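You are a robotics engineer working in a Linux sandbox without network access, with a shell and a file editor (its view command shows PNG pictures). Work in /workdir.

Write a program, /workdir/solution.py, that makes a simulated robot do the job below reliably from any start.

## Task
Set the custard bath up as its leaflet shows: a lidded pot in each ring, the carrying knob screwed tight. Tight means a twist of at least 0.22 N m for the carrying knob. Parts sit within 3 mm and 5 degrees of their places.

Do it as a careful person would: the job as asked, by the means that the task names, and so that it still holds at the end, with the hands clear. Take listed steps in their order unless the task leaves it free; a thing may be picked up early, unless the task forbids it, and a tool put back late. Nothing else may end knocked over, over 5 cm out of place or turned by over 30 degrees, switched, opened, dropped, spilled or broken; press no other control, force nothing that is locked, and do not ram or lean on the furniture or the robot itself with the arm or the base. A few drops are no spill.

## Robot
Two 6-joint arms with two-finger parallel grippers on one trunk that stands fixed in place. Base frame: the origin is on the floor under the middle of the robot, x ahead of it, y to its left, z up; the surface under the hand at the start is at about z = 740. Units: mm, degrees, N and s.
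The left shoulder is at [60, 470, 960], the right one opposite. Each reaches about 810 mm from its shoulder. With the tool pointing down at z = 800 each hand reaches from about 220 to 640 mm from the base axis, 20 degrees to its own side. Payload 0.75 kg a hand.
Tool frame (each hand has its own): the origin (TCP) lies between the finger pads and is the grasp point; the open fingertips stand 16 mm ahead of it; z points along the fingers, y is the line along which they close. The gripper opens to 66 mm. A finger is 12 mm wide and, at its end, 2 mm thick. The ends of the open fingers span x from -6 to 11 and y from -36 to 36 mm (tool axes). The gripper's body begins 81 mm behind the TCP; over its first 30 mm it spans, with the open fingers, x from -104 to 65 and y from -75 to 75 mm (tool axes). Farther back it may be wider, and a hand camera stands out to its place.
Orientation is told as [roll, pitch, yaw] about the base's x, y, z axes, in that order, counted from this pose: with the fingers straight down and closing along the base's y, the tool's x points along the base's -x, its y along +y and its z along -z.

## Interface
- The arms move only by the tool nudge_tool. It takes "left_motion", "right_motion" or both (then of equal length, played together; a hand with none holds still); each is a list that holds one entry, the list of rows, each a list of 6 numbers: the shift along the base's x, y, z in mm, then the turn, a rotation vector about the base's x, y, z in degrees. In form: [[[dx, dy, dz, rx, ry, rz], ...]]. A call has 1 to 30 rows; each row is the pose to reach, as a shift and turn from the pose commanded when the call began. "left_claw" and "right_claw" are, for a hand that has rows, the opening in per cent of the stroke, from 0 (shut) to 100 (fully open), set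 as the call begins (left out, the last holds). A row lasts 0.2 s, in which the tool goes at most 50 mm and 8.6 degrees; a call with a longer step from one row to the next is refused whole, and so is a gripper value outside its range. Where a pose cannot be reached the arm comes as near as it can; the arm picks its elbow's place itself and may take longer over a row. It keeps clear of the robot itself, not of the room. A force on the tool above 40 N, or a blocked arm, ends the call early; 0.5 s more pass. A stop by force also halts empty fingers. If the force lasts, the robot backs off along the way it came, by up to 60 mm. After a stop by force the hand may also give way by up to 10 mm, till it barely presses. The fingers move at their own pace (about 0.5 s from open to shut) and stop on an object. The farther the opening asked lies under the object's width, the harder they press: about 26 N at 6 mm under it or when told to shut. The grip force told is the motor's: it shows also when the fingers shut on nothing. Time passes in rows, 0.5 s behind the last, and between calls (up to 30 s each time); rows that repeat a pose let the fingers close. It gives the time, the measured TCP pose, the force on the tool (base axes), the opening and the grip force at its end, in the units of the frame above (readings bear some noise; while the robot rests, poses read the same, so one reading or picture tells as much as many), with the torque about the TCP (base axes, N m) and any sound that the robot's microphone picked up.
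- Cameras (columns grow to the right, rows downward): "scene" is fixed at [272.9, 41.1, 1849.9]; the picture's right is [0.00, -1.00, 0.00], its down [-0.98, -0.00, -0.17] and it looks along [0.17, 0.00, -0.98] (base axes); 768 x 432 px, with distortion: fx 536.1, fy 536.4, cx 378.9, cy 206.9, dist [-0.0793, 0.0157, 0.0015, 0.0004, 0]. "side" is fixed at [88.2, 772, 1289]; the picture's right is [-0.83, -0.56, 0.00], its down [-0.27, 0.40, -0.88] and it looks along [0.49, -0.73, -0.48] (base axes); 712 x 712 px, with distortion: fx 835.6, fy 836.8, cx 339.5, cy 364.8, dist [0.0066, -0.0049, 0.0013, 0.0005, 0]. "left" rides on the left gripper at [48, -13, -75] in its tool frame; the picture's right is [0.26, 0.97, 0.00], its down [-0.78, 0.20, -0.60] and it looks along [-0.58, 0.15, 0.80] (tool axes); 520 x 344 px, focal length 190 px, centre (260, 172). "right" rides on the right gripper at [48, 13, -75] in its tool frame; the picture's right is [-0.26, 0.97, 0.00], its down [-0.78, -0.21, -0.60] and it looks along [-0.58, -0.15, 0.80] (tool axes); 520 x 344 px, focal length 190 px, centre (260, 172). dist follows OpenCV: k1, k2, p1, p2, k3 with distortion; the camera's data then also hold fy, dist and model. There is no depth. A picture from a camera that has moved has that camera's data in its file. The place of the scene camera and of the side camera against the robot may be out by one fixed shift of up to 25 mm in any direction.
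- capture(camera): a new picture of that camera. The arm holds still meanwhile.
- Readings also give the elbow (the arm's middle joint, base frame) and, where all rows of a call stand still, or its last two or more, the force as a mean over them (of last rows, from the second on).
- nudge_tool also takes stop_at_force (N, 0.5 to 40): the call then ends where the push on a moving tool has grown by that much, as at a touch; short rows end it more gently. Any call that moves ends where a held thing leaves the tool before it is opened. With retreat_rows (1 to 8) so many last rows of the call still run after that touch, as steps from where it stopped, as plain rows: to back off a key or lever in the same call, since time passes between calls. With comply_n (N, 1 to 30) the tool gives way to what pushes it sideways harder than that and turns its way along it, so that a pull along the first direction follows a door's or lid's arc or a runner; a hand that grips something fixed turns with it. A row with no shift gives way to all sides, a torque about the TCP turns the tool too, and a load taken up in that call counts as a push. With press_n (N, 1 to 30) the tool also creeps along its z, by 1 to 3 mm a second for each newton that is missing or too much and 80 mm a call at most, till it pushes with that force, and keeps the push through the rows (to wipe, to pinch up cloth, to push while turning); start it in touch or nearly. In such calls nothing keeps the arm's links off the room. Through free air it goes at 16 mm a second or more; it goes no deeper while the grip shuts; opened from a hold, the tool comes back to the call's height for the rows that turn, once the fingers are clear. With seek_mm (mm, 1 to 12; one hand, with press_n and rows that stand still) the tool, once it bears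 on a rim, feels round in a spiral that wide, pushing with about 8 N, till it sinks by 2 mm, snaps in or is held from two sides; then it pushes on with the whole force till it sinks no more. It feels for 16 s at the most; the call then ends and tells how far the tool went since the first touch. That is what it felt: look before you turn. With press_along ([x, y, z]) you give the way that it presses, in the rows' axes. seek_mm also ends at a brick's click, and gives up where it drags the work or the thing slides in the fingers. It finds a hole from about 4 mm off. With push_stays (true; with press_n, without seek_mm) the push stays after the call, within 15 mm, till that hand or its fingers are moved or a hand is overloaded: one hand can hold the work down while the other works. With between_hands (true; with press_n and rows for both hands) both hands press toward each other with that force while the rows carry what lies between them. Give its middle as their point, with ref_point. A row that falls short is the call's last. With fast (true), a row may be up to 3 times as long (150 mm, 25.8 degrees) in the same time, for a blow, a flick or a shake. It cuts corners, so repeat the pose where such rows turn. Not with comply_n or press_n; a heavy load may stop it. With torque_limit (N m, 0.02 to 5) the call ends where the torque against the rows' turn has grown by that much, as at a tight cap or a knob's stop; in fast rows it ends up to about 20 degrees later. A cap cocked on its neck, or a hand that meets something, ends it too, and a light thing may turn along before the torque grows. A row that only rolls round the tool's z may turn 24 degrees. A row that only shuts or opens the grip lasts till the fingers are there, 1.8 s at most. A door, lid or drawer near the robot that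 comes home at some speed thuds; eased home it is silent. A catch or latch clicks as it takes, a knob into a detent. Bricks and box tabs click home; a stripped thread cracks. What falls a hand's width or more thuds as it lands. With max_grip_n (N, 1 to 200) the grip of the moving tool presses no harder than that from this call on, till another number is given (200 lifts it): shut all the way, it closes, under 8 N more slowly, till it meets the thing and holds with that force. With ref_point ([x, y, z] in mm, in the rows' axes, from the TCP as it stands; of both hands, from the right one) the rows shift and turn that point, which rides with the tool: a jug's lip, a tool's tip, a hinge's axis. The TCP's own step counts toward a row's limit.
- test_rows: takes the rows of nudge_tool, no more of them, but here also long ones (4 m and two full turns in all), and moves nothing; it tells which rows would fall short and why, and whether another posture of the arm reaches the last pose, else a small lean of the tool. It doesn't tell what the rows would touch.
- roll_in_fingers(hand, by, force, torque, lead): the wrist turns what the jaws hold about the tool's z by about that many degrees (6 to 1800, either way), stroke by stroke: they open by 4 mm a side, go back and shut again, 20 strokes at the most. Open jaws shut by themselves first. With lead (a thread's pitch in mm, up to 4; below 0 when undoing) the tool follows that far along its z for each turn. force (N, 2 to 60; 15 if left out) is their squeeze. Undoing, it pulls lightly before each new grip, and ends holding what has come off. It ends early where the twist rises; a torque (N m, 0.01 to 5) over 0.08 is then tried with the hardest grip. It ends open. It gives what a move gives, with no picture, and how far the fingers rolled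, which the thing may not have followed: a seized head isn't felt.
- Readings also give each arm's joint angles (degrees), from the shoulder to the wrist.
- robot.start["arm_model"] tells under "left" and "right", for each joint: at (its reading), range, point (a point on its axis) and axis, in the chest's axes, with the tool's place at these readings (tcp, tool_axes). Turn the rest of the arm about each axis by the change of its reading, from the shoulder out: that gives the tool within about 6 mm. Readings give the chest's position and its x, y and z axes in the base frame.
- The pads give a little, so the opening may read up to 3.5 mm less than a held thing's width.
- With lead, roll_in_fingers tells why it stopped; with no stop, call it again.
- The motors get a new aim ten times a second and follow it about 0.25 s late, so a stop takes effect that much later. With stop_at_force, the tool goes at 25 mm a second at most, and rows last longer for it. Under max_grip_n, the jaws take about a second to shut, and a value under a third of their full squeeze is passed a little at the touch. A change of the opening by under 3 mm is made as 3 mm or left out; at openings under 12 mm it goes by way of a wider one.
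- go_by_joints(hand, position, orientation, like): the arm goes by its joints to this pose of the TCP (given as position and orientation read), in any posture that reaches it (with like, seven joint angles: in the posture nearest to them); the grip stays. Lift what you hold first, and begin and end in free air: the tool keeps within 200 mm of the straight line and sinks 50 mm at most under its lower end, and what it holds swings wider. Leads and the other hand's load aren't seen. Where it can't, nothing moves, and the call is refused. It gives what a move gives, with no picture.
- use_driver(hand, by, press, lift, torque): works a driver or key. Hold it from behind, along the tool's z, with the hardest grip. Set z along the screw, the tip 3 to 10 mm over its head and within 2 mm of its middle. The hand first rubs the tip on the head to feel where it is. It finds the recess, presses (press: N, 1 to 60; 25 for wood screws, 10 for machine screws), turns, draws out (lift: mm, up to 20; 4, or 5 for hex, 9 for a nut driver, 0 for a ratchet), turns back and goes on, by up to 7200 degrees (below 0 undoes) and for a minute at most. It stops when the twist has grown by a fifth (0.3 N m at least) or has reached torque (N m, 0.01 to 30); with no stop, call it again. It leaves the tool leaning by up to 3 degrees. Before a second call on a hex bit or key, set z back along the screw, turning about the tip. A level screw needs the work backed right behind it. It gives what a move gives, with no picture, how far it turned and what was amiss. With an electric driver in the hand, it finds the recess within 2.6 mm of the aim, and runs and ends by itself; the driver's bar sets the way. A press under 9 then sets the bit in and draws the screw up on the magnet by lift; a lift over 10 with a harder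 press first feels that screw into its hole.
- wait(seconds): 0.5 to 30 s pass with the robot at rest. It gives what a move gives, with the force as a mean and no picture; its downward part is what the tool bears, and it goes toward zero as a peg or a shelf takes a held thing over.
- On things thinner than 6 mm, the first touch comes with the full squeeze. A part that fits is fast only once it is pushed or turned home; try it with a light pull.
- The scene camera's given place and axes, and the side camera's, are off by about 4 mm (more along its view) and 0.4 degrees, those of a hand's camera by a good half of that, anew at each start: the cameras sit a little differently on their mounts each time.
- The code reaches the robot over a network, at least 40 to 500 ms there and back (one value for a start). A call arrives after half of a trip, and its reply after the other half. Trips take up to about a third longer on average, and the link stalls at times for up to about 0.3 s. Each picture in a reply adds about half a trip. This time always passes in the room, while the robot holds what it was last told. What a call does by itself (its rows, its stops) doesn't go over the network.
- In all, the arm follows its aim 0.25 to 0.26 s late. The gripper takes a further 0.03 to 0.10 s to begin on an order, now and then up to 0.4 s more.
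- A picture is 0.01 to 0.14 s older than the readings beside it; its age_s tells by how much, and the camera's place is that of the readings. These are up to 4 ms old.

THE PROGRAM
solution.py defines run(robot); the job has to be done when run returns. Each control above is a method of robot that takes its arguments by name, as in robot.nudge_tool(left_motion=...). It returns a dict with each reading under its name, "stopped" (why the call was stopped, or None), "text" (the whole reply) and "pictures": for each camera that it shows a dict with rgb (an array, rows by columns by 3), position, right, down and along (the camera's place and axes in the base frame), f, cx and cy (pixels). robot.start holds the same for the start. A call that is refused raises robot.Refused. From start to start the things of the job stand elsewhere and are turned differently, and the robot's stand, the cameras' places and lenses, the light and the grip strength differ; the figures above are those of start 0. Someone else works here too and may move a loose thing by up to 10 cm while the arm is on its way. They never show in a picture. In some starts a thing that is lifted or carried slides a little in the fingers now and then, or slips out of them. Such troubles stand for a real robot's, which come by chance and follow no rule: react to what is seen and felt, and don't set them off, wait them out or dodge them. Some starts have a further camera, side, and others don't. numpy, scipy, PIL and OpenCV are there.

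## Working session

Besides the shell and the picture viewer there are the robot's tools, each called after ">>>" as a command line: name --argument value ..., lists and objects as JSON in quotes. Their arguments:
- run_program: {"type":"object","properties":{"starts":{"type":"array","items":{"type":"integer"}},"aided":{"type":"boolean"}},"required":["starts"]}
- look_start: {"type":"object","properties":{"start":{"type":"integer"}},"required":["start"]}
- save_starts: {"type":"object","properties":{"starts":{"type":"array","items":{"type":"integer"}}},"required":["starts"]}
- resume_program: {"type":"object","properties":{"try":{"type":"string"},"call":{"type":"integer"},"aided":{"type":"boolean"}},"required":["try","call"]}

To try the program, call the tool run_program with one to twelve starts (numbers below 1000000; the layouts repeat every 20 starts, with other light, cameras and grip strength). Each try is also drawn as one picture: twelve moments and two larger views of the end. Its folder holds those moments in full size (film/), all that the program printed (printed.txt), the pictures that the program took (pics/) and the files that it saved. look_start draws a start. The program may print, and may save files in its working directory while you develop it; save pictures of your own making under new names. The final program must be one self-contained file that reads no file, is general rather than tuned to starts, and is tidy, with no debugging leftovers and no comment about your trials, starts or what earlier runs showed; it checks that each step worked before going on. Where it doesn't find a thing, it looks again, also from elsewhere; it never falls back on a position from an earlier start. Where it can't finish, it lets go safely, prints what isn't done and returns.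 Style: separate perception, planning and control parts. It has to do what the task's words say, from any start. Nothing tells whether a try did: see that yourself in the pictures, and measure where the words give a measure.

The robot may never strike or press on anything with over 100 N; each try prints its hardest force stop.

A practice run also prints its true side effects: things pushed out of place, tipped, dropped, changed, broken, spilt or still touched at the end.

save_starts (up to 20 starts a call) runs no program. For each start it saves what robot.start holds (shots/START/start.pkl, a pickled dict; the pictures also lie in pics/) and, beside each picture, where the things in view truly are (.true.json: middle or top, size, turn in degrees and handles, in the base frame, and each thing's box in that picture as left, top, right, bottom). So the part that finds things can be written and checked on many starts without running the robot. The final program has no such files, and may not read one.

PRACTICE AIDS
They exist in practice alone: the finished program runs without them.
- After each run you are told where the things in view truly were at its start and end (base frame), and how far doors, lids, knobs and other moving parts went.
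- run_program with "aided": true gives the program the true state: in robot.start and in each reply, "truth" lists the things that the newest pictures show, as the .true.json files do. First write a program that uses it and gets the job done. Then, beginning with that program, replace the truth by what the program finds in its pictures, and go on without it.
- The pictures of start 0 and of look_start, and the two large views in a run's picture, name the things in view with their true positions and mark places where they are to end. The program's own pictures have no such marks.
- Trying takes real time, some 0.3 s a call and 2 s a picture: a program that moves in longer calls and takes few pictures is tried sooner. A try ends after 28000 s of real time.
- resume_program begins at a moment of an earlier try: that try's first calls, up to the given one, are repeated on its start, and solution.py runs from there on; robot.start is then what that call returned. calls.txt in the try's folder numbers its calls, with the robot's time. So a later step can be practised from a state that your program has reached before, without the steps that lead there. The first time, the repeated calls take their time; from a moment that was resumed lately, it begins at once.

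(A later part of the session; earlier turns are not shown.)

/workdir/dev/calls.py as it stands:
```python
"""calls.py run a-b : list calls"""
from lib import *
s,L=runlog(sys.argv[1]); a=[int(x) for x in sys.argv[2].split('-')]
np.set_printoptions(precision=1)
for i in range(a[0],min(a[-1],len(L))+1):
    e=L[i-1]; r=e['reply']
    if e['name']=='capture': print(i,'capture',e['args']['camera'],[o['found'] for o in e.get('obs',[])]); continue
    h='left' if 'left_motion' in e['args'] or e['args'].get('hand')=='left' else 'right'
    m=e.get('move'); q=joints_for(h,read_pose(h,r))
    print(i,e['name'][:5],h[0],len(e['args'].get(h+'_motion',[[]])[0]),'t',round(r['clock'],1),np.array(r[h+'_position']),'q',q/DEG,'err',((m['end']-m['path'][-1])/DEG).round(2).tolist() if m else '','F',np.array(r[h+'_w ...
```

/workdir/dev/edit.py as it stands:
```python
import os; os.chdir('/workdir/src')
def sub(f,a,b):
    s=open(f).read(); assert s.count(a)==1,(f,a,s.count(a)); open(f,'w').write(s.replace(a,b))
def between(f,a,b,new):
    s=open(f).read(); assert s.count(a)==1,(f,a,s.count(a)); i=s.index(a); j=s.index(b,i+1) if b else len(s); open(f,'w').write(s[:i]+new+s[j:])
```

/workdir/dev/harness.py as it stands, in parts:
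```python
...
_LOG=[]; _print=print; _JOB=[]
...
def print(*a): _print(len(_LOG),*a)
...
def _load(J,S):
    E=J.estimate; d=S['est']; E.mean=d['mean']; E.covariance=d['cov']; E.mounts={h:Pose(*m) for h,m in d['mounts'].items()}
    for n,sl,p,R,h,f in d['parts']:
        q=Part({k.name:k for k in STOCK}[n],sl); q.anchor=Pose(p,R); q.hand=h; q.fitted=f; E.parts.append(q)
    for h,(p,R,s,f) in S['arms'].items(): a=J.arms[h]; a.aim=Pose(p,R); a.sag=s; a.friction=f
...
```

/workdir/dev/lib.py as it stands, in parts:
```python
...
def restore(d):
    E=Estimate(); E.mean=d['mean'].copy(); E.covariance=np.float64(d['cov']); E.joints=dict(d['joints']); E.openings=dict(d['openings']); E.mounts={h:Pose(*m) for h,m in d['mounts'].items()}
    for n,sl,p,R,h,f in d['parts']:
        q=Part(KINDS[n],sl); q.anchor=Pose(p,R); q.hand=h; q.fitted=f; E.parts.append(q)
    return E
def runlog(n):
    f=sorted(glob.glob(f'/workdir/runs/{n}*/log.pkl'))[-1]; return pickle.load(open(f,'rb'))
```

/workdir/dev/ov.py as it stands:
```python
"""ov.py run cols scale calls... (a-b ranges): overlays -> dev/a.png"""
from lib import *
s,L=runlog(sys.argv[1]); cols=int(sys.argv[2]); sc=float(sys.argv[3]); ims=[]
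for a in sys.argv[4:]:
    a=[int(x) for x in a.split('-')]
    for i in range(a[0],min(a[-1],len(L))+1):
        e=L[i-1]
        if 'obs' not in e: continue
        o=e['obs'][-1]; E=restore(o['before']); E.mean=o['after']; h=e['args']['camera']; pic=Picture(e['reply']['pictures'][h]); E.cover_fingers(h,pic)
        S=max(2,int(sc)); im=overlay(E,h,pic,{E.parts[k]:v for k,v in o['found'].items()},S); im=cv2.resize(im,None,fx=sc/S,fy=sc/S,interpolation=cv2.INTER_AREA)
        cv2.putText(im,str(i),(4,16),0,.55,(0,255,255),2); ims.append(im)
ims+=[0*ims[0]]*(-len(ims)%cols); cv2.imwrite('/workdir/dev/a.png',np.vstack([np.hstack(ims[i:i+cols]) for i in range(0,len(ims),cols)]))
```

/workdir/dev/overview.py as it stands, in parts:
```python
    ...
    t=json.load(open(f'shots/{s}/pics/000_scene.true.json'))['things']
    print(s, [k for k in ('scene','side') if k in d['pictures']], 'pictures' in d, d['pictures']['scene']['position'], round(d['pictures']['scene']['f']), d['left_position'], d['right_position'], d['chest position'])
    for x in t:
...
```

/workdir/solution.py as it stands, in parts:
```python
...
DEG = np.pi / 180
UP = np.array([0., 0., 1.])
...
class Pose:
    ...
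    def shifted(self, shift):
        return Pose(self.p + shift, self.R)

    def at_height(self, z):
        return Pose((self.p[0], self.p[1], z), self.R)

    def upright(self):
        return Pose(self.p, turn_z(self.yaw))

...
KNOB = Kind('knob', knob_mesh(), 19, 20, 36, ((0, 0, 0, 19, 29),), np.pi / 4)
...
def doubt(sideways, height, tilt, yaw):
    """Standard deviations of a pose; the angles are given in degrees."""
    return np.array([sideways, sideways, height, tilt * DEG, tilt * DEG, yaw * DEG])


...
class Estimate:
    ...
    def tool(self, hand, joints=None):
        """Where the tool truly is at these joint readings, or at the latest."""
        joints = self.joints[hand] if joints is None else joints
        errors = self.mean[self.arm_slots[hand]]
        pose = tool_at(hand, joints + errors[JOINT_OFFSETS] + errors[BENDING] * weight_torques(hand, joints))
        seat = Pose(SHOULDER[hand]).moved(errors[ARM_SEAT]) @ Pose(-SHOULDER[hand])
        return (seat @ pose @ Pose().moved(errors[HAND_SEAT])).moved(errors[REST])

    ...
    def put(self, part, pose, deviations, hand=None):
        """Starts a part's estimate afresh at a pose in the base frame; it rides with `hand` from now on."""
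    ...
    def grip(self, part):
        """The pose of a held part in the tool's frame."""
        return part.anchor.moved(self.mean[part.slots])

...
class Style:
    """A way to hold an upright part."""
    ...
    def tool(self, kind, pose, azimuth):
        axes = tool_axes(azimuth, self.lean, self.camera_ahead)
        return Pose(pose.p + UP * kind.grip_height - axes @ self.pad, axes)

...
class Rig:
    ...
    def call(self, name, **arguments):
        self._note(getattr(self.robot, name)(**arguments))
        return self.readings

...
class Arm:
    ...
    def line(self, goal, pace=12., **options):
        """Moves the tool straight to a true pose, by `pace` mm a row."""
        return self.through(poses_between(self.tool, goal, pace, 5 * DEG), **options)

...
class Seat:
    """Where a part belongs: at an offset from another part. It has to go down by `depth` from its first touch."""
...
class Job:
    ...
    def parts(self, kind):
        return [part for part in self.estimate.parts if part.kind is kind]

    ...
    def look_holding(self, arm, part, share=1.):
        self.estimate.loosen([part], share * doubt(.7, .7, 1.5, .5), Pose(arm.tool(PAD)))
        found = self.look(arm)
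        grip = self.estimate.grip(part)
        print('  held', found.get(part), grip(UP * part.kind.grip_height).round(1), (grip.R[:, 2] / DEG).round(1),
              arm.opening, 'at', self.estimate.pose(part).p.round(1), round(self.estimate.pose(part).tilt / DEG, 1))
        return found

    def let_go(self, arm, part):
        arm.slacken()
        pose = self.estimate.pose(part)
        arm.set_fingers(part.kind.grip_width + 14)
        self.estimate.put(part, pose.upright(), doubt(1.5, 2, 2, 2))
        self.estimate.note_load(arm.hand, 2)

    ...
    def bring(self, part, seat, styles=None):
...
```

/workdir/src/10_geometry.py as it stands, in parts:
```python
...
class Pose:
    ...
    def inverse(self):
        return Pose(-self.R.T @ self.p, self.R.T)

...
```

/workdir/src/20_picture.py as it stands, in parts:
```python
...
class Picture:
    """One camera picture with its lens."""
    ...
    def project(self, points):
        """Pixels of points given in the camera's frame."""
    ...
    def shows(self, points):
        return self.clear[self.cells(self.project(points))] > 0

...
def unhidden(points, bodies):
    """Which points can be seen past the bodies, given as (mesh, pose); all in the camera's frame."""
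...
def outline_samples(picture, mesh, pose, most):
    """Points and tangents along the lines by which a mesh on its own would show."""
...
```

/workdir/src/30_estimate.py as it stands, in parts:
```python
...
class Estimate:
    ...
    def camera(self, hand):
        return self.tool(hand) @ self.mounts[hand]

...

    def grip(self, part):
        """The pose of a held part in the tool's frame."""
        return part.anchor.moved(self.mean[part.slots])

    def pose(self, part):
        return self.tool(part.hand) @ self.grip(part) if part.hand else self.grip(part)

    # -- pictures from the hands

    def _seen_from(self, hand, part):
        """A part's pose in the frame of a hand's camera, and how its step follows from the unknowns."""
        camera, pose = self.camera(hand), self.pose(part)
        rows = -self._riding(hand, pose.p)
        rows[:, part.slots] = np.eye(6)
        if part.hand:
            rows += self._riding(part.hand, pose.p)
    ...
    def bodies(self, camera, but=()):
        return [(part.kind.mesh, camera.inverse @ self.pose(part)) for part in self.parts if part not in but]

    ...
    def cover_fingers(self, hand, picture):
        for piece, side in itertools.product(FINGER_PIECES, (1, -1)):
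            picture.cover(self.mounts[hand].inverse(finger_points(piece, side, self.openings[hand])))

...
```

>>> run_program --starts '[0,5]' --aided true

```text
start 0: the program ran to its end; ended at 150 s after 89 calls; force stops 2, the hardest at 40 N; side effects: none; picture: runs/011_start0/film.png
truly, at the start (base frame, mm): water bath pan middle [546.0, -28.0, 802.0], turned -86.0 degrees; perforated steel trivet middle [584.0, 329.0, 764.0], turned -98.0 degrees; spacer sleeve middle [601.0, 181.0, 757.0], turned -98.0 degrees; four-ring pot holder middle [610.0, -385.0, 783.0], turned -90.0 degrees; custard pot middle [540.0, -230.0, 779.0], turned -90.0 degrees; pot lid middle [494.0, 195.0, 765.0], turned -98.0 degrees; custard pot middle [455.0, -230.0, 779.0], turned -90.0 degrees; pot lid middle [420.0, 210.0, 765.0], turned -98.0 degrees; custard pot middle [455.0, -315.0, 779.0], turned -90.0 degrees; pot lid middle [431.0, 294.0, 765.0], turned -98.0 degrees; custard pot middle [455.0, -400.0, 779.0], turned -90.0 degrees; pot lid middle [443.0, 378.0, 765.0], turned -98.0 degrees; carrying knob middle [640.0, -235.0, 764.0], turned -90.0 degrees; pot board middle [555.0, -330.0, 745.0], turned -90.0 degrees; trivet board middle [536.0, 295.0, 745.0], turned -98.0 degrees
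truly, at the end (base frame, mm): water bath pan middle [342.0, -38.0, 802.0], turned -85.0 degrees; perforated steel trivet middle [342.0, -38.0, 759.0], turned 84.0 degrees; spacer sleeve middle [601.0, 181.0, 757.0], turned -98.0 degrees; four-ring pot holder middle [610.0, -385.0, 783.0], turned -90.0 degrees; custard pot middle [540.0, -230.0, 779.0], turned -90.0 degrees; pot lid middle [494.0, 195.0, 765.0], turned -98.0 degrees; custard pot middle [455.0, -230.0, 779.0], turned -90.0 degrees; pot lid middle [420.0, 210.0, 765.0], turned -98.0 degrees; custard pot middle [455.0, -315.0, 779.0], turned -90.0 degrees; pot lid middle [431.0, 294.0, 765.0], turned -98.0 degrees; custard pot middle [455.0, -400.0, 779.0], turned -90.0 degrees; pot lid middle [443.0, 378.0, 765.0], turned -98.0 degrees; carrying knob middle [640.0, -235.0, 764.0], turned -90.0 degrees; checked napkin middle [475.0, -644.0, 758.0], its own corners [[512.0, -611.0, 741.0], [571.0, -702.0, 741.0], [487.0, -741.0, 741.0], [345.0, -535.0, 741.0]], 28% lying open; pot board middle [555.0, -330.0, 745.0], turned -90.0 degrees; trivet board middle [536.0, 295.0, 745.0], turned -98.0 degrees
1.7] 4.3 [227.5 -13.9 771.7]
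31    ! ["right hand out of reach, approached as far as the arm can: row 2 (row 2: the arm would meet the robot's body; short by 30.0 mm and 2.0 degrees)"]
33   slide True [329.  -17.7 740.1] 93 [ 7.  -0.3  3.7  1.3 -0.9  2. ] 4.3 [227.3 -14.  771.2]
34    ! ["right hand out of reach, approached as far as the arm can: row 1 (row 1: the arm would meet the robot's body; short by 7.0 mm and 1.0 degrees)"]
36   slide True [325.8 -18.5 740.1] 94 [ 7.9 -0.3  3.8  2.4  0.   2.3] 4.3 [224.1 -15.8 770.7]
40   pan True [326.1 -18.5 740.1] 94.4518480669758
40 take trivet left 30 True 60
54   grip error [-0.6 -1.2  1.2]
55   width 26.4 26.3
57   held True [ 3.6 -0.2  7.8] [ 28.3  -0.4 -49.8] 26.4 at [576.  331.7 764.1] 0.5
60   held True [ 3.5 -0.1  7.7] [ 28.2  -0.4 -49.9] 26.4 at [328.2 -18.8 880.9] 0.6
62   held True [ 3.4 -0.1  7.7] [ 28.2  -0.4 -49.9] 26.4 at [329.8 -19.6 868.2] 0.5
71   held True [ 3.4 -0.   7.7] [ 28.2  -0.4 -49.9] 26.4 at [330.4 -21.7 869.7] 1.2
74   dipped [-0.1  1.3 -1.3]
75   down 101.5 [1.1 0.2 0.1] [3.9, -5.1, -2.9]
76   held True [ 3.4 -0.   7.6] [ 28.3  -0.3 -49.8] 26.4 at [328.5 -21.2 846.4] 0.3
77   down 84.5 [-0.9 -2.4  8.1] [-2.5, 4.6, 4.7]
78   held False [ 3.4 -0.   7.6] [ 28.3  -0.3 -49.8] 25.7 at [328.3 -23.5 836.7] 0.7
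79    ! ['stopped in row 12 (left hand): the force on the tool passed its limit at 40 N (the readings are from after the stop); the commanded pose is now the measured one']
80   down 10 [  6.4 -14.6  80.3] [-3.3, 4.2, -4.5]
81   held False [ 3.4 -0.   7.6] [ 28.3  -0.3 -49.8] 25.7 at [335.6 -35.7 834.4] 5.1
82    ! ['stopped in row 10 (left hand): the force on the tool passed its limit at 40 N (the readings are from after the stop); the commanded pose is now the measured one']
83   down -3 [  8.6 -18.3  92.1] [-0.1, -1.8, -4.4]
84   held False [ 3.4 -0.   7.6] [ 28.3  -0.3 -49.8] 25.7 at [337.8 -39.4 833.2] 6.5
88   seated False [  8.6 -18.3  89.1] 0.0
89 e, azimuth = choose_grip(kind, estimate.pose(part), end, rise, Obstacles.of(estimate, [part]), styles)
                     ~~~~~~~~~~~^^^^^^^^^^^^^^^^^^^^^^^^^^^^^^^^^^^^^^^^^^^^^^^^^^^^^^^^^^^^^^^^^^^^^^^^^^^^^^
  File "solution.py", line 973, in choose_grip
    return cheapest(choices, f'no hand can take the {kind.name} and bring it to its place')
  File "solution.py", line 961, in cheapest
    raise Trouble(complaint)
<run_path>.Trouble: no hand can take the sleeve and bring it to its place

89 calls 89 pics 29 real s 196 cpu 10

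start 5: the program ran to its end; ended at 282 s after 164 calls; force stops 0; side effects: none; picture: runs/011_start5/film.png
truly, at the start (base frame, mm): water bath pan middle [493.0, -20.0, 802.0], turned -79.0 degrees; perforated steel trivet middle [592.0, 340.0, 764.0], turned -96.0 degrees; spacer sleeve middle [613.0, 192.0, 757.0], turned -96.0 degrees; four-ring pot holder middle [622.0, -392.0, 783.0], turned -89.0 degrees; custard pot middle [549.0, -238.0, 779.0], turned -89.0 degrees; pot lid middle [506.0, 204.0, 765.0], turned -96.0 degrees; custard pot middle [464.0, -239.0, 779.0], turned -89.0 degrees; pot lid middle [432.0, 217.0, 765.0], turned -96.0 degrees; custard pot middle [466.0, -324.0, 779.0], turned -89.0 degrees; pot lid middle [441.0, 301.0, 765.0], turned -96.0 degrees; custard pot middle [467.0, -409.0, 779.0], turned -89.0 degrees; pot lid middle [450.0, 386.0, 765.0], turned -96.0 degrees; carrying knob middle [649.0, -241.0, 764.0], turned -89.0 degrees; pot board middle [566.0, -337.0, 745.0], turned -89.0 degrees; checked napkin middle [475.0, -644.0, 758.0], its own corners [[512.0, -611.0, 741.0], [571.0, -702.0, 741.0], [487.0, -741.0, 741.0], [345.0, -535.0, 741.0]], 28% lying open; trivet board middle [545.0, 305.0, 745.0], turned -96.0 degrees
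truly, at the end (base frame, mm): water bath pan middle [323.0, -25.0, 802.0], turned -79.0 degrees; perforated steel trivet middle [323.0, -26.0, 759.0], turned 103.0 degrees; spacer sleeve middle [323.0, -26.0, 780.0], turned -177.0 degrees; four-ring pot holder middle [323.0, -26.0, 820.0], turned 11.0 degrees; custard pot middle [549.0, -238.0, 779.0], turned -89.0 degrees; pot lid middle [506.0, 204.0, 765.0], turned -96.0 degrees; custard pot middle [464.0, -239.0, 779.0], turned -89.0 degrees; pot lid middle [432.0, 217.0, 765.0], turned -96.0 degrees; custard pot middle [466.0, -324.0, 779.0], turned -89.0 degrees; pot lid middle [441.0, 301.0, 765.0], turned -96.0 degrees; custard pot middle [467.0, -409.0, 779.0], turned -89.0 degrees; pot lid middle [450.0, 386.0, 765.0], turned -96.0 degrees; carrying knob middle [649.0, -241.0, 764.0], turned -89.0 degrees; trivet board middle [545.0, 305.0, 745.0], turned -96.0 degrees; pot board middle [566.0, -337.0, 745.0], turned -89.0 degrees
n 84.5 [1.7 0.2 0.2] [-3.8, 2.6, -5.7]
81   held True [3.4 0.2 8.7] [ 27.9  -0.1 -50. ] 26.5 at [324.6 -21.9 828.7] 0.3
82   down 10 [1.8 0.2 0.7] [-3.3, 5.0, -2.4]
83   held True [ 3.4 -0.1  8.5] [ 28.   -0.3 -50. ] 26.5 at [325.  -21.9 754.9] 0.3
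84   down -3 [ 2.6 -0.6  2.2] [-1.0, 1.0, -2.1]
85   held True [ 3.4 -0.2  8.6] [ 28.2  -0.1 -49.9] 26.5 at [325.7 -22.7 743.2] 0.9
89   seated True [-0.5 -0.6  0.6] 0.4
90 take sleeve left 25 True 310
101   grip error [-1.2  0.1  0.7]
102   width 27.3 33.0
104   held True [ 4.1 -0.   8.7] [ 24.3   0.1 -51.9] 27.3 at [611.2 199.  769.7] 0.7
107   held True [ 4.  -0.   8.8] [ 24.2  -0.1 -51.9] 27.3 at [325.7 -22.5 885.6] 0.0
109   held True [ 4.  -0.   8.8] [ 24.2  -0.2 -51.9] 27.3 at [326.6 -22.7 867.8] 0.1
111   held True [ 4.  -0.   8.8] [ 24.2  -0.1 -51.9] 27.3 at [325.8 -23.  868.2] 0.1
112   dipped [-0.1  0.8  0.6]
113   down 74.5 [-0.5  0.4 -0.5] [-3.6, 5.8, -2.5]
114   held True [ 4.  -0.   8.8] [ 24.3  -0.1 -51.9] 27.3 at [324.9 -21.7 845.2] 0.1
115   down 57.5 [ 0.5 -0.   0.1] [1.6, -1.8, -1.7]
116   held True [3.9 0.  9. ] [ 24.2  -1.  -51.9] 27.3 at [325.5 -22.4 827.4] 0.9
117   down 10 [-0.4 -0.3 -0.6] [6.2, -8.3, -1.5]
118   held True [3.9 0.1 8.9] [ 24.2  -1.9 -51.9] 27.3 at [324.9 -22.1 781.3] 0.8
119   down -3 [-0.1 -0.9  4.2] [5.9, -5.1, 4.9]
120   held True [ 4. -0.  9.] [ 24.1  -0.3 -52. ] 27.3 at [325.3 -23.1 772.6] 1.5
124   seated True [ 0.2 -1.2  0.8] 3.6
125 take holder right 10 False 0
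140   grip error [-0.1 -0.2  1. ]
141   width 20.5 33.1
143   held True [2.9 0.1 8.2] [ -9.6   0.  -56.5] 20.5 at [ 623.9 -383.2  760.9] 1.2
146   held True [ 3.2 -0.   7.7] [ -9.5  -0.1 -56.5] 20.5 at [324.8 -24.5 881.6] 0.2
148   held True [3.2 0.  7.7] [ -9.4  -0.1 -56.5] 20.5 at [324.9 -23.3 869.5] 0.2
150   held True [3.2 0.1 7.7] [ -9.4  -0.1 -56.5] 20.5 at [326.3 -21.  869.7] 0.6
151   dipped [ 0.6 -0.9  0.1]
152   down 59.5 [-0.4 -0.3  0.1] [1.2, 1.8, -2.2]
153   held True [3.2 0.1 7.7] [ -9.4  -0.  -56.5] 20.5 at [325.  -22.1 845.9] 0.1
154   down 42.5 [-0.   0.6 -0. ] [-4.1, -6.1, -4.2]
155   held True [3.1 0.1 7.8] [ -9.6  -0.1 -56.5] 20.5 at [324.8 -22.4 828.1] 0.2
156   down 10 [ 0.2  0.1 -0.3] [3.1, 3.9, -2.7]
157   held True [3.2 0.1 7.8] [ -9.5  -0.  -56.5] 20.5 at [325.2 -21.9 795.3] 0.2
158   down -3 [0.6 0.4 4.1] [3.7, 6.6, 5.2]
159   held True [3.2 0.2 7.8] [ -9.4  -0.  -56.5] 20.5 at [325.5 -21.8 787.1] 0.1
163   seated True [ 0.2 -0.   1.1] 0.1
164 calls 164 pics 55 real s 369 cpu 13
```

```bash
cd /workdir/dev; sed -n 8,24p ../runs/011_start0/printed.txt | cut -c1-200; echo; sed -n 8,36p ../runs/011_start5/printed.txt | cut -c1-200; python calls.py 011_start0 58-80; python ov.py 011_start0 3 1 60-81
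```

```text
5 take pan right 10 False 87
15   grip error [1.1 0.9 2.7]
16   width 4.3 26.0
18   slide True [512.6 -32.9 740.2] 95 [ 2.2 -0.2  0.4  0.9  0.5  1.8] 4.3 [410.8 -31.5 771.5]
20   slide True [465.1 -36.5 740.2] 89 [2.5 0.1 0.3 1.1 0.6 0.1] 4.3 [363.  -30.4 773.3]
22   slide True [419.1 -33.3 740.1] 87 [ 3.   0.4  0.3  1.4  0.5 -1. ] 4.3 [317.1 -27.2 773.5]
24   slide True [376.3 -23.7 740.2] 92 [ 3.6  0.7  0.5  1.   0.4 -0.6] 4.7 [274.  -18.5 773. ]
25    ! ["right hand out of reach, approached as far as the arm can: row 8 (row 8: the arm would meet the robot's body; short by 3.0 mm and 0.0 degrees)"]
27   slide True [329.2 -19.1 740.1] 89 [ 4.1  0.6  1.1  0.8 -0.2  0.2] 4.3 [227.2 -15.8 772.5]
28    ! ["right hand out of reach, approached as far as the arm can: row 2 (row 2: the arm would meet the robot's body; short by 19.0 mm and 1.0 degrees)"]
30   slide True [329.5 -17.4 740.1] 93 [ 5.7  0.2  2.4  0.7 -0.8  1.7] 4.3 [227.5 -13.9 771.7]
31    ! ["right hand out of reach, approached as far as the arm can: row 2 (row 2: the arm would meet the robot's body; short by 30.0 mm and 2.0 degrees)"]
33   slide True [329.  -17.7 740.1] 93 [ 7.  -0.3  3.7  1.3 -0.9  2. ] 4.3 [227.3 -14.  771.2]
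34    ! ["right hand out of reach, approached as far as the arm can: row 1 (row 1: the arm would meet the robot's body; short by 7.0 mm and 1.0 degrees)"]
36   slide True [325.8 -18.5 740.1] 94 [ 7.9 -0.3  3.8  2.4  0.   2.3] 4.3 [224.1 -15.8 770.7]
40   pan True [326.1 -18.5 740.1] 94.4518480669758
40 take trivet left 30 True 60

5 take pan right 10 True 93
15   grip error [ 0.6  0.8 -2.3]
16   width 4.3 33.3
18   slide True [465.5 -25.1 740. ] 101 [ 2.  -0.1  0.3  0.9  0.3  1.2] 4.1 [363.6 -31.6 775.9]
20   slide True [419.1 -28.5 740. ] 97 [ 2.4  0.   0.3  0.7  0.5 -0.2] 4.3 [317.1 -30.5 777. ]
22   slide True [374.  -26.6 740. ] 98 [ 3.1  0.4  0.1  0.7  0.4 -0.7] 4.3 [271.9 -28.4 777. ]
23    ! ["right hand out of reach, approached as far as the arm can: row 8 (row 8: the arm would meet the robot's body; short by 5.0 mm and 0.0 degrees)"]
25   slide True [331.4 -18.5 740. ] 99 [ 3.8  0.2  0.9  0.8  0.  -0.5] 4.3 [229.4 -21.9 777. ]
26    ! ["right hand out of reach, approached as far as the arm can: row 2 (row 2: the arm would meet the robot's body; short by 16.0 mm and 2.0 degrees)"]
28   slide True [330.3 -18.8 740. ] 99 [ 5.5 -0.2  2.1  1.  -0.4  0.4] 4.3 [228.2 -22.7 777.1]
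29    ! ["right hand out of reach, approached as far as the arm can: row 1 (row 1: the arm would meet the robot's body; short by 3.0 mm and 0.0 degrees)"]
31   slide True [329.6 -17.4 740. ] 102 [ 7.  -0.5  3.1  1.2 -0.5  1.1] 4.3 [227.6 -21.4 777.8]
32    ! ["right hand out of reach, approached as far as the arm can: row 1 (row 1: the arm would meet the robot's body; short by 11.0 mm and 1.0 degrees)"]
34   slide True [327.1 -20.  740. ] 99 [ 8.3 -0.6  3.7  1.3 -0.2  1.9] 4.1 [225.1 -24.9 777.6]
35    ! ["right hand out of reach, approached as far as the arm can: row 1 (row 1: the arm would meet the robot's body; short by 20.0 mm and 2.0 degrees)"]
37   slide True [325.8 -20.2 740. ] 100 [ 9.6 -0.2  3.5  1.4  0.5  3.2] 4.1 [223.9 -26.2 777.6]
41   pan True [325.8 -20.6 740. ] 100.67501775322344
41 take trivet left 30 True 50
57   grip error [ 0.2  0.1 -0.9]
58   width 26.5 33.1
60   held True [ 3.5 -0.   8.9] [ 28.1  -0.2 -50. ] 26.5 at [585.6 345.9 764.5] 0.9
64   held True [ 3.5 -0.   8.8] [ 28.   -0.2 -50. ] 26.5 at [322.3 -20.7 879.1] 0.5
66   held True [3.5 0.  8.8] [ 28.   -0.2 -50. ] 26.5 at [323.5 -20.2 866.9] 0.7
75   held True [3.4 0.  8.8] [ 28.   -0.2 -50. ] 26.5 at [324.6 -22.3 867.2] 1.0
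77   dipped [0.  0.7 0.1]
78   down 101.5 [ 0.  -0.3  0.5] [1.3, -0.4, -2.6]
79   held True [3.4 0.2 8.7] [ 27.9  -0.1 -50. ] 26.5 at [322.9 -22.3 846. ] 0.4
80   down 84.5 [1.7 0.2 0.2] [-3.8, 2.6, -5.7]
81   held True [3.4 0.2 8.7] [ 27.9  -0.1 -50. ] 26.5 at [324.6 -21.9 828.7] 0.3
58 nudge l 20 t 102.0 [413.5 168.1 819.7] q [-36.9  52.2  57.6  -8.4  97.7 -15.3] err  F [ 19.5 -13.1  -7.1] w 26.4 
59 nudge l 20 t 107.0 [330.7 -17.2 908.5] q [ -52.7   32.6   76.4  -28.8   56.6 -108.5] err [-0.1, 0.1, 0.14, 0.56, 0.15, -0.03] F [-3.   2.  -4.9] w 26.4 
60 capture left [{1: True}]
61 nudge l 5 t 109.5 [332.2 -17.9 895.7] q [ -52.6   33.6   77.3  -29.4   54.7 -107.2] err [-0.02, 0.14, 0.09, 0.47, -0.14, 0.28] F [ 3.8 -5.9 -2.6] w 26.4 
62 capture left [{1: True}]
63 nudge l 3 t 111.6 [333.  -18.6 896.1] q [ -52.6   33.6   77.3  -29.3   54.4 -107.2] err [0.13, 0.0, -0.07, 0.13, 0.14, 0.04] F [-1.4  1.9 -4.6] w 26.4 
64 nudge l 3 t 113.1 [333.7 -19.5 896.8] q [ -52.7   33.6   77.1  -29.1   54.2 -107.4] err [0.1, 0.0, -0.14, 0.17, -0.08, -0.21] F [-0.3  1.3 -4. ] w 26.4 
65 nudge l 3 t 114.5 [332.1 -18.9 896.7] q [ -52.8   33.6   77.1  -29.    54.6 -107.4] err [0.05, -0.04, 0.02, 0.13, 0.21, -0.07] F [ 2.3 -1.5 -3.3] w 26.4 
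66 nudge l 3 t 116.0 [331.  -19.6 896.5] q [ -53.    33.5   77.2  -28.9   54.4 -107.7] err [-0.06, -0.03, 0.1, 0.04, 0.03, -0.22] F [ 2.6 -4.6 -1.7] w 26.4 
67 nudge l 3 t 117.5 [331.1 -19.6 896.6] q [ -52.9   33.6   77.2  -28.9   54.5 -107.7] err [0.01, 0.0, -0.03, 0.01, 0.19, -0.0] F [-1.7  3.1 -2.9] w 26.4 
68 nudge l 3 t 119.0 [331.2 -19.7 896.8] q [ -52.9   33.6   77.1  -28.9   54.6 -107.6] err [0.01, 0.04, -0.11, -0.0, 0.27, 0.07] F [ 1.4 -1.3 -2.5] w 26.4 
69 nudge l 3 t 120.5 [331.4 -19.7 897.3] q [ -52.9   33.6   77.   -28.9   54.7 -107.6] err [0.02, -0.01, -0.08, 0.03, 0.22, -0.04] F [ 1.8 -2.  -2.7] w 26.4 
70 nudge l 3 t 121.9 [332.5 -20.1 897.3] q [ -52.9   33.6   77.   -28.8   54.3 -107.6] err [-0.0, -0.01, 0.02, 0.12, -0.22, 0.02] F [-1.8  2.  -3.8] w 26.4 
71 capture left [{1: True}]
72 nudge l 3 t 123.9 [332.5 -20.1 897.4] q [ -52.9   33.6   77.   -28.8   54.3 -107.6] err [0.0, -0.01, -0.01, 0.01, -0.1, -0.01] F [ 0.1 -0.7 -4.9] w 26.4 
73 nudge l 3 t 125.4 [332.4 -20.  897.4] q [ -52.9   33.5   77.1  -28.8   54.3 -107.6] err [-0.0, -0.03, 0.05, -0.01, -0.13, 0.01] F [ 5.3 -5.7 -1.7] w 26.4 
74 nudge l 6 t 127.4 [331.3 -18.4 884.9] q [ -52.9   34.8   77.   -28.6   54.5 -107.8] err [-0.01, 0.14, -0.05, 0.14, 0.17, -0.19] F [-0.9  1.7 -4.4] w 26.4 
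75 nudge l 5 t 129.3 [332.7 -18.7 873.1] q [ -52.5   35.4   78.9  -31.1   51.6 -105.4] err [0.07, -0.02, 0.03, 0.05, -0.15, 0.04] F [ 3.9 -5.1 -2.9] w 26.4 
76 capture left [{1: True, 2: True}]
77 nudge l 6 t 131.9 [332.4 -20.7 863.3] q [ -52.6   36.4   79.4  -32.2   50.1 -103.9] err [-0.06, -0.71, -0.14, -0.42, 0.34, 0.05] F [-2.5  4.6  4.7] w 25.7 
78 capture left [{1: False}]
79 nudge l 19 t 135.6 [339.  -30.9 860.5] q [-52.3  37.1  80.1 -36.7  45.7 -99.5] err  F [-2.5  2.4 -3. ] w 26.0 stopped in row 12 (left hand): the force on the tool passed its limit at 40 N (the readings are from after the stop); the commanded pose is now the measured one
80 go_by l 0 t 136.6 [339.  -30.9 860.6] q [-52.3  37.   80.2 -36.6  45.6 -99.5] err [0.2, -7.84, -0.9, 0.13, 3.57, -2.79] F [-3.3  4.2 -4.5] w 25.7 
```

View /workdir/dev/a.png

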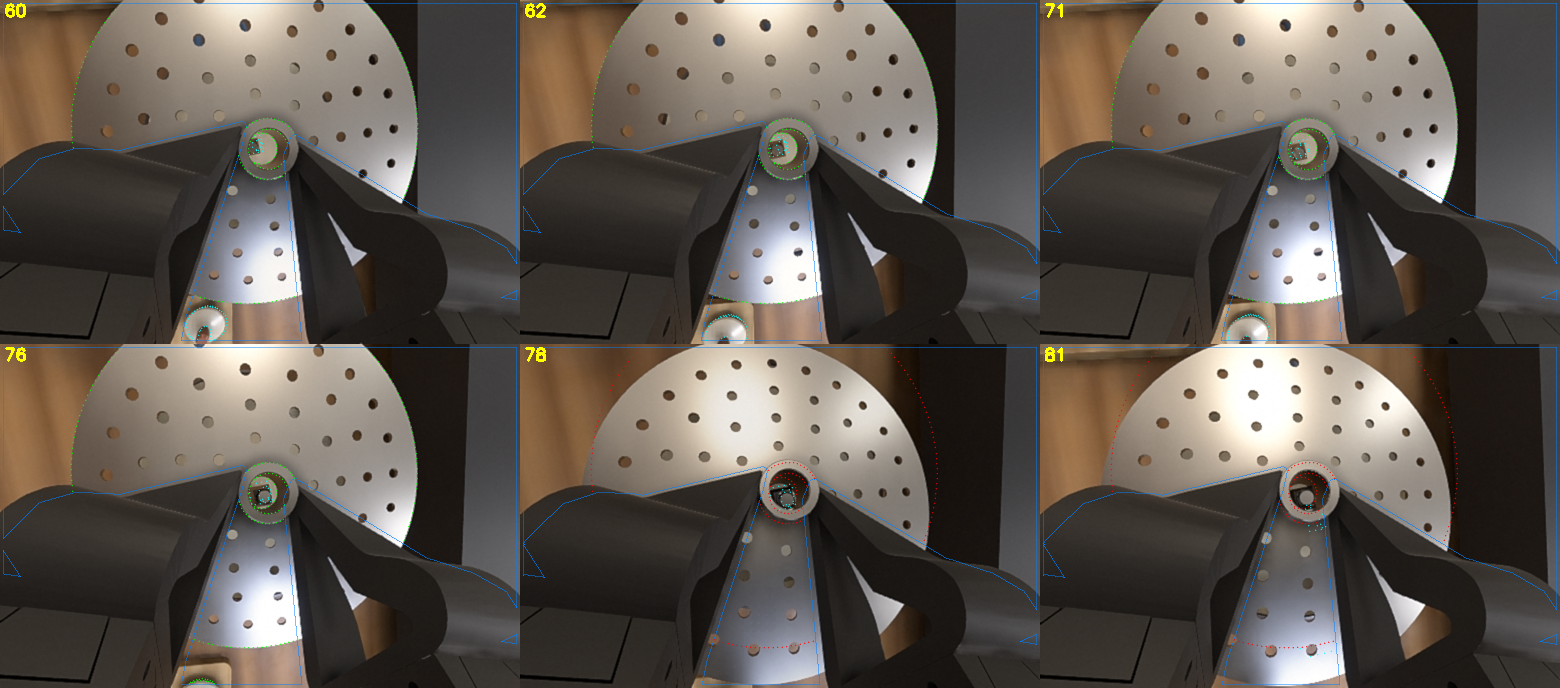

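```bash
cd /workdir/dev && cat > zoom.py <<'E'
"""zoom.py cols size  run:call:cx:cy:half ... -> a.png with overlay"""
from lib import *
cols=int(sys.argv[1]); size=int(sys.argv[2]); ims=[]; cache={}
for a in sys.argv[3:]:
    run,calls,*box=a.split(':'); cx,cy,half=map(int,box)
    if run not in cache: cache[run]=runlog(run)[1]
    for i in calls.split(','):
        e=cache[run][int(i)-1]; o=e['obs'][-1]; E=restore(o['before']); E.mean=o['after']; h=e['args']['camera']; pic=Picture(e['reply']['pictures'][h]); E.cover_fingers(h,pic)
        s=size/(2*half); im=cv2.warpAffine(pic.rgb.astype(np.uint8)[...,::-1],np.array([[s,0,-s*(cx-half)],[0,s,-s*(cy-half)]]),(size,size),flags=cv2.INTER_CUBIC)
        cam=E.camera(h)
        for k,p in enumerate(E.parts):
            rel=cam.inverse@E.pose(p)
            if rel.p[2]<10: continue
            P,T=outline_samples(pic,p.kind.mesh,rel,2000); P=rel(P); P=P[pic.shows(P)]; P=P[unhidden(P,E.bodies(cam,[p]))]
            f=o['found'].get(k); c=(0,255,0) if f else (255,255,0) if f is None else (0,0,255)
            for u in pic.project(P): cv2.circle(im,tuple(((u-(cx-half,cy-half))*s).round().astype(int)),1,c,-1)
        cv2.putText(im,i,(4,16),0,.55,(0,255,255),2); ims.append(im)
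ims+=[0*ims[0]]*(-len(ims)%cols); cv2.imwrite('/workdir/dev/a.png',np.vstack([np.hstack(ims[i:i+cols]) for i in range(0,len(ims),cols)]))
E
python zoom.py 4 380 011_start0:62,71,76,78:265:150:36 011_start5:66,75,79,81:265:150:36
```

```text
(no output)
```

View /workdir/dev/a.png

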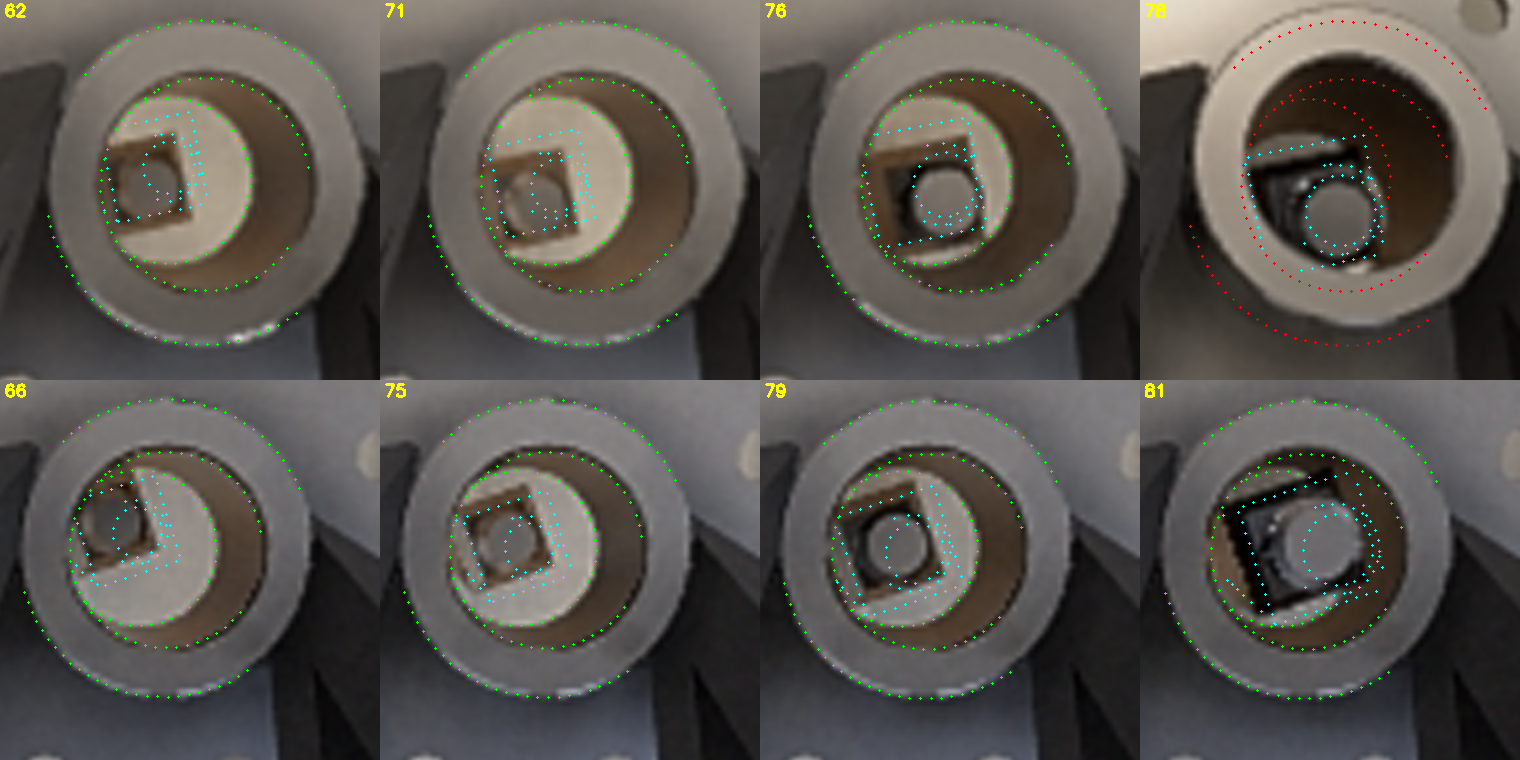

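```bash
cd /workdir
cat > dev/build.py <<'E'
"""build.py final | dev [extra.py ...] | resume RUN [extra.py ...]"""
import sys,glob,base64,zlib
src='\n\n\n'.join(open(f).read().strip('\n') for f in sorted(glob.glob('/workdir/src/*.py')))+'\n'
extra=sys.argv[2:]
if sys.argv[1]=='resume':
    run,_,name=extra.pop(0).partition(':')
    src+='\nimport base64,zlib,pickle\n_STATE=pickle.loads(zlib.decompress(base64.b64decode(%r)))\n'%base64.b64encode(zlib.compress(open(glob.glob(f'/workdir/runs/{run}*/state{name}.pkl')[0],'rb').read()))
if sys.argv[1]!='final':
    src+=''.join('\n\n'+open(f).read() for f in extra+['/workdir/dev/harness.py'])
compile(src,'s','exec'); open('/workdir/solution.py','w').write(src); print(src.count('\n'),'lines')
E
cat > dev/x_knob.py <<'E'
def run(robot):
    job=Job(robot); _load(job,_STATE); E=job.estimate
    knob=job.parts(KNOB)[0]
    pan=E.pose(job.pan).upright()
    seat=Seat(job.pan,pan.inverse(np.array([330.,-260,740])),0)
    arm,target=job.bring(knob,seat)
    arm.line(target(-2)@E.grip(knob).inverse,3,free=False)
    job.let_go(arm,knob); E.put(knob,E.pose(knob).at_height(740),doubt(1.5,.3,.1,3))
    arm.line(arm.tool.shifted(UP*40))
    seat=Seat(job.pan,(0,0,113),10.5)
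    arm,target=job.bring(knob,seat,[(Style('right',0,False,(0,0,6)),0)])
    for h in (7,4,1):
        arm.line(target(h)@E.grip(knob).inverse,2,free=False)
        print('down',h,E.pose(knob).p-target(0).p,job.rig.readings['right_wrist_force'],job.rig.readings['right_ft_torque'])
    job.look_holding(arm,knob); print(E.pose(knob).p-target(0).p, arm.joints/DEG)
    def tr(r): return [(t.get('name'),t.get('middle'),t.get('turn')) for t in r.get('truth',[]) if 'knob' in str(t) or 'pan' in str(t)]
    print(str([t for t in _LOG[-1]['reply'].get('truth') if 'knob' in str(t) or 'bath pan' in str(t)])[:700])
    for by in (180,720,1800,1800):
        r=job.rig.call('roll_in_fingers',hand='right',by=by,lead=1.25,torque=.35)
        print(by,r['clock'],r['right_position'],arm.joints/DEG,r['right_wrist_force'],r['right_ft_torque'],r['right_gripper_width'],[k for k in r if not k.startswith(('left','right'))])
        job.look_holding(arm,knob); print(E.pose(knob).p-target(0).p,tr(_LOG[-1]['reply']))
E
python dev/build.py resume 011_start5 dev/x_knob.py; tail -3 runs/011_start5/calls.txt | cut -c1-150
```

```text
1447 lines
162 279.6 s nudge_tool
163 280.0 s capture
164 282.0 s nudge_tool
```

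>>> resume_program --try "011_start5" --call 164 --aided true

```text
start 5: the program ran to its end; ended at 565 s after 62 calls; force stops 0; side effects: bath holder is still touched; bath knob is still touched; picture: runs/012_start5/film.png
truly, at the start (base frame, mm): water bath pan middle [493.0, -20.0, 802.0], turned -79.0 degrees; perforated steel trivet middle [592.0, 340.0, 764.0], turned -96.0 degrees; spacer sleeve middle [613.0, 192.0, 757.0], turned -96.0 degrees; four-ring pot holder middle [622.0, -392.0, 783.0], turned -89.0 degrees; custard pot middle [549.0, -238.0, 779.0], turned -89.0 degrees; pot lid middle [506.0, 204.0, 765.0], turned -96.0 degrees; custard pot middle [464.0, -239.0, 779.0], turned -89.0 degrees; pot lid middle [432.0, 217.0, 765.0], turned -96.0 degrees; custard pot middle [466.0, -324.0, 779.0], turned -89.0 degrees; pot lid middle [441.0, 301.0, 765.0], turned -96.0 degrees; custard pot middle [467.0, -409.0, 779.0], turned -89.0 degrees; pot lid middle [450.0, 386.0, 765.0], turned -96.0 degrees; carrying knob middle [649.0, -241.0, 764.0], turned -89.0 degrees; pot board middle [566.0, -337.0, 745.0], turned -89.0 degrees; checked napkin middle [475.0, -644.0, 758.0], its own corners [[512.0, -611.0, 741.0], [571.0, -702.0, 741.0], [487.0, -741.0, 741.0], [345.0, -535.0, 741.0]], 28% lying open; trivet board middle [545.0, 305.0, 745.0], turned -96.0 degrees
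truly, at the end (base frame, mm): water bath pan middle [323.0, -26.0, 802.0], turned -79.0 degrees; perforated steel trivet middle [323.0, -27.0, 759.0], turned 103.0 degrees; spacer sleeve middle [323.0, -26.0, 780.0], turned -177.0 degrees; four-ring pot holder middle [322.0, -26.0, 820.0], turned 11.0 degrees; custard pot middle [549.0, -238.0, 779.0], turned -89.0 degrees; pot lid middle [506.0, 204.0, 765.0], turned -96.0 degrees; custard pot middle [464.0, -239.0, 779.0], turned -89.0 degrees; pot lid middle [432.0, 217.0, 765.0], turned -96.0 degrees; custard pot middle [466.0, -324.0, 779.0], turned -89.0 degrees; pot lid middle [441.0, 301.0, 765.0], turned -96.0 degrees; custard pot middle [467.0, -409.0, 779.0], turned -89.0 degrees; pot lid middle [450.0, 386.0, 765.0], turned -96.0 degrees; carrying knob middle [323.0, -26.0, 874.0], turned -58.0 degrees; trivet board middle [545.0, 305.0, 745.0], turned -96.0 degrees; pot board middle [566.0, -337.0, 745.0], turned -89.0 degrees
 [0.3 0.6 6.7] [-3.8, -5.5, 2.7] [0.21, -0.16, 0.02]
53 down 1 [0.3 0.8 6.6] [-1.0, -1.1, 7.0] [0.08, -0.09, -0.02]
54   held True [-0.2  0.1  7. ] [ -1.5  -0.  -57.3] 36.2 at [325.3 -21.4 859.5] 0.4
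54 [-0.   0.5  6.4] [59.4 37.1 67.5 -2.5 76.6 -0.7]
54 [{'name': 'water bath pan', 'centre': [323.0, -26.0, 802.0], 'size': [270.0, 212.0, 124.0], 'yaw': -79.0, 'tilt': 0, 'foot_top_z': [740.0, 863.0]}, {'name': 'carrying knob', 'centre': [323.0, -25.0, 875.0], 'size': [38.0, 38.0, 29.0], 'yaw': -179.0, 'tilt': 0, 'foot_top_z': [861.0, 890.0]}]
55    ! ['fingers rolled: 153.0', 'strokes: 5']
55 180 435.4 [330.7, -34.2, 880.1] [ 58.9  37.7  68.   -2.   76.1 144.8] [0.3, 1.6, 1.5] [-0.24, 0.01, -0.01] 65.6 ['stopped', 'text', 'clock', 'chest position', 'chest axes', 'fingers rolled', 'strokes', 'truth', 'pictures']
56   held False [-0.2  0.1  7. ] [ -1.5  -0.  -57.3] 65.6 at [327.6 -23.6 851.8] 2.4
56 [ 2.2 -1.7 -1.3] [('water bath pan', None, None), ('carrying knob', None, None)]
57    ! ['fingers rolled: 85.0', 'strokes: 4', 'stopped: the arm has no room for the strokes']
57 720 478.3 [328.0, -32.7, 881.5] [ 59.   37.9  67.3  -1.4  77.  175.3] [0.5, 1.7, -0.3] [-0.16, -0.2, 0.05] 35.9 ['stopped', 'text', 'clock', 'chest position', 'chest axes', 'fingers rolled', 'strokes', 'truth', 'pictures']
58   held False [-0.2  0.1  7. ] [ -1.5  -0.  -57.3] 35.9 at [325.  -22.1 853.5] 2.1
58 [-0.4 -0.1  0.4] [('water bath pan', None, None), ('carrying knob', None, None)]
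59    ! ['fingers rolled: 3.0', 'strokes: 3', 'stopped: the arm has no room for the strokes']
59 1800 506.6 [327.5, -35.6, 879.2] [ 58.8  37.8  68.   -1.   76.9 156.6] [1.5, 1.7, 0.8] [-0.06, 0.15, 0.0] 35.4 ['stopped', 'text', 'clock', 'chest position', 'chest axes', 'fingers rolled', 'strokes', 'truth', 'pictures']
60   held False [-0.2  0.1  7. ] [ -1.5  -0.  -57.3] 35.4 at [324.3 -24.9 851.1] 2.4
60 [-1.  -2.9 -2. ] [('water bath pan', None, None), ('carrying knob', None, None)]
61    ! ['fingers rolled: 3.0', 'strokes: 3', 'stopped: the arm has no room for the strokes']
61 1800 564.5 [325.9, -34.4, 857.7] [ 58.7  39.5  69.3  -0.4  74.2 175.4] [-4.7, -3.1, 3.4] [-0.15, -0.52, 0.04] 30.2 ['stopped', 'text', 'clock', 'chest position', 'chest axes', 'fingers rolled', 'strokes', 'truth', 'pictures']
62   held False [-0.2  0.1  7. ] [ -1.5  -0.  -57.3] 30.2 at [323.1 -24.1 829.7] 2.6
62 [ -2.2  -2.1 -23.3] [('water bath pan', None, None), ('carrying knob', None, None)]
62 calls 62 pics 21 real s 337 cpu 4
```

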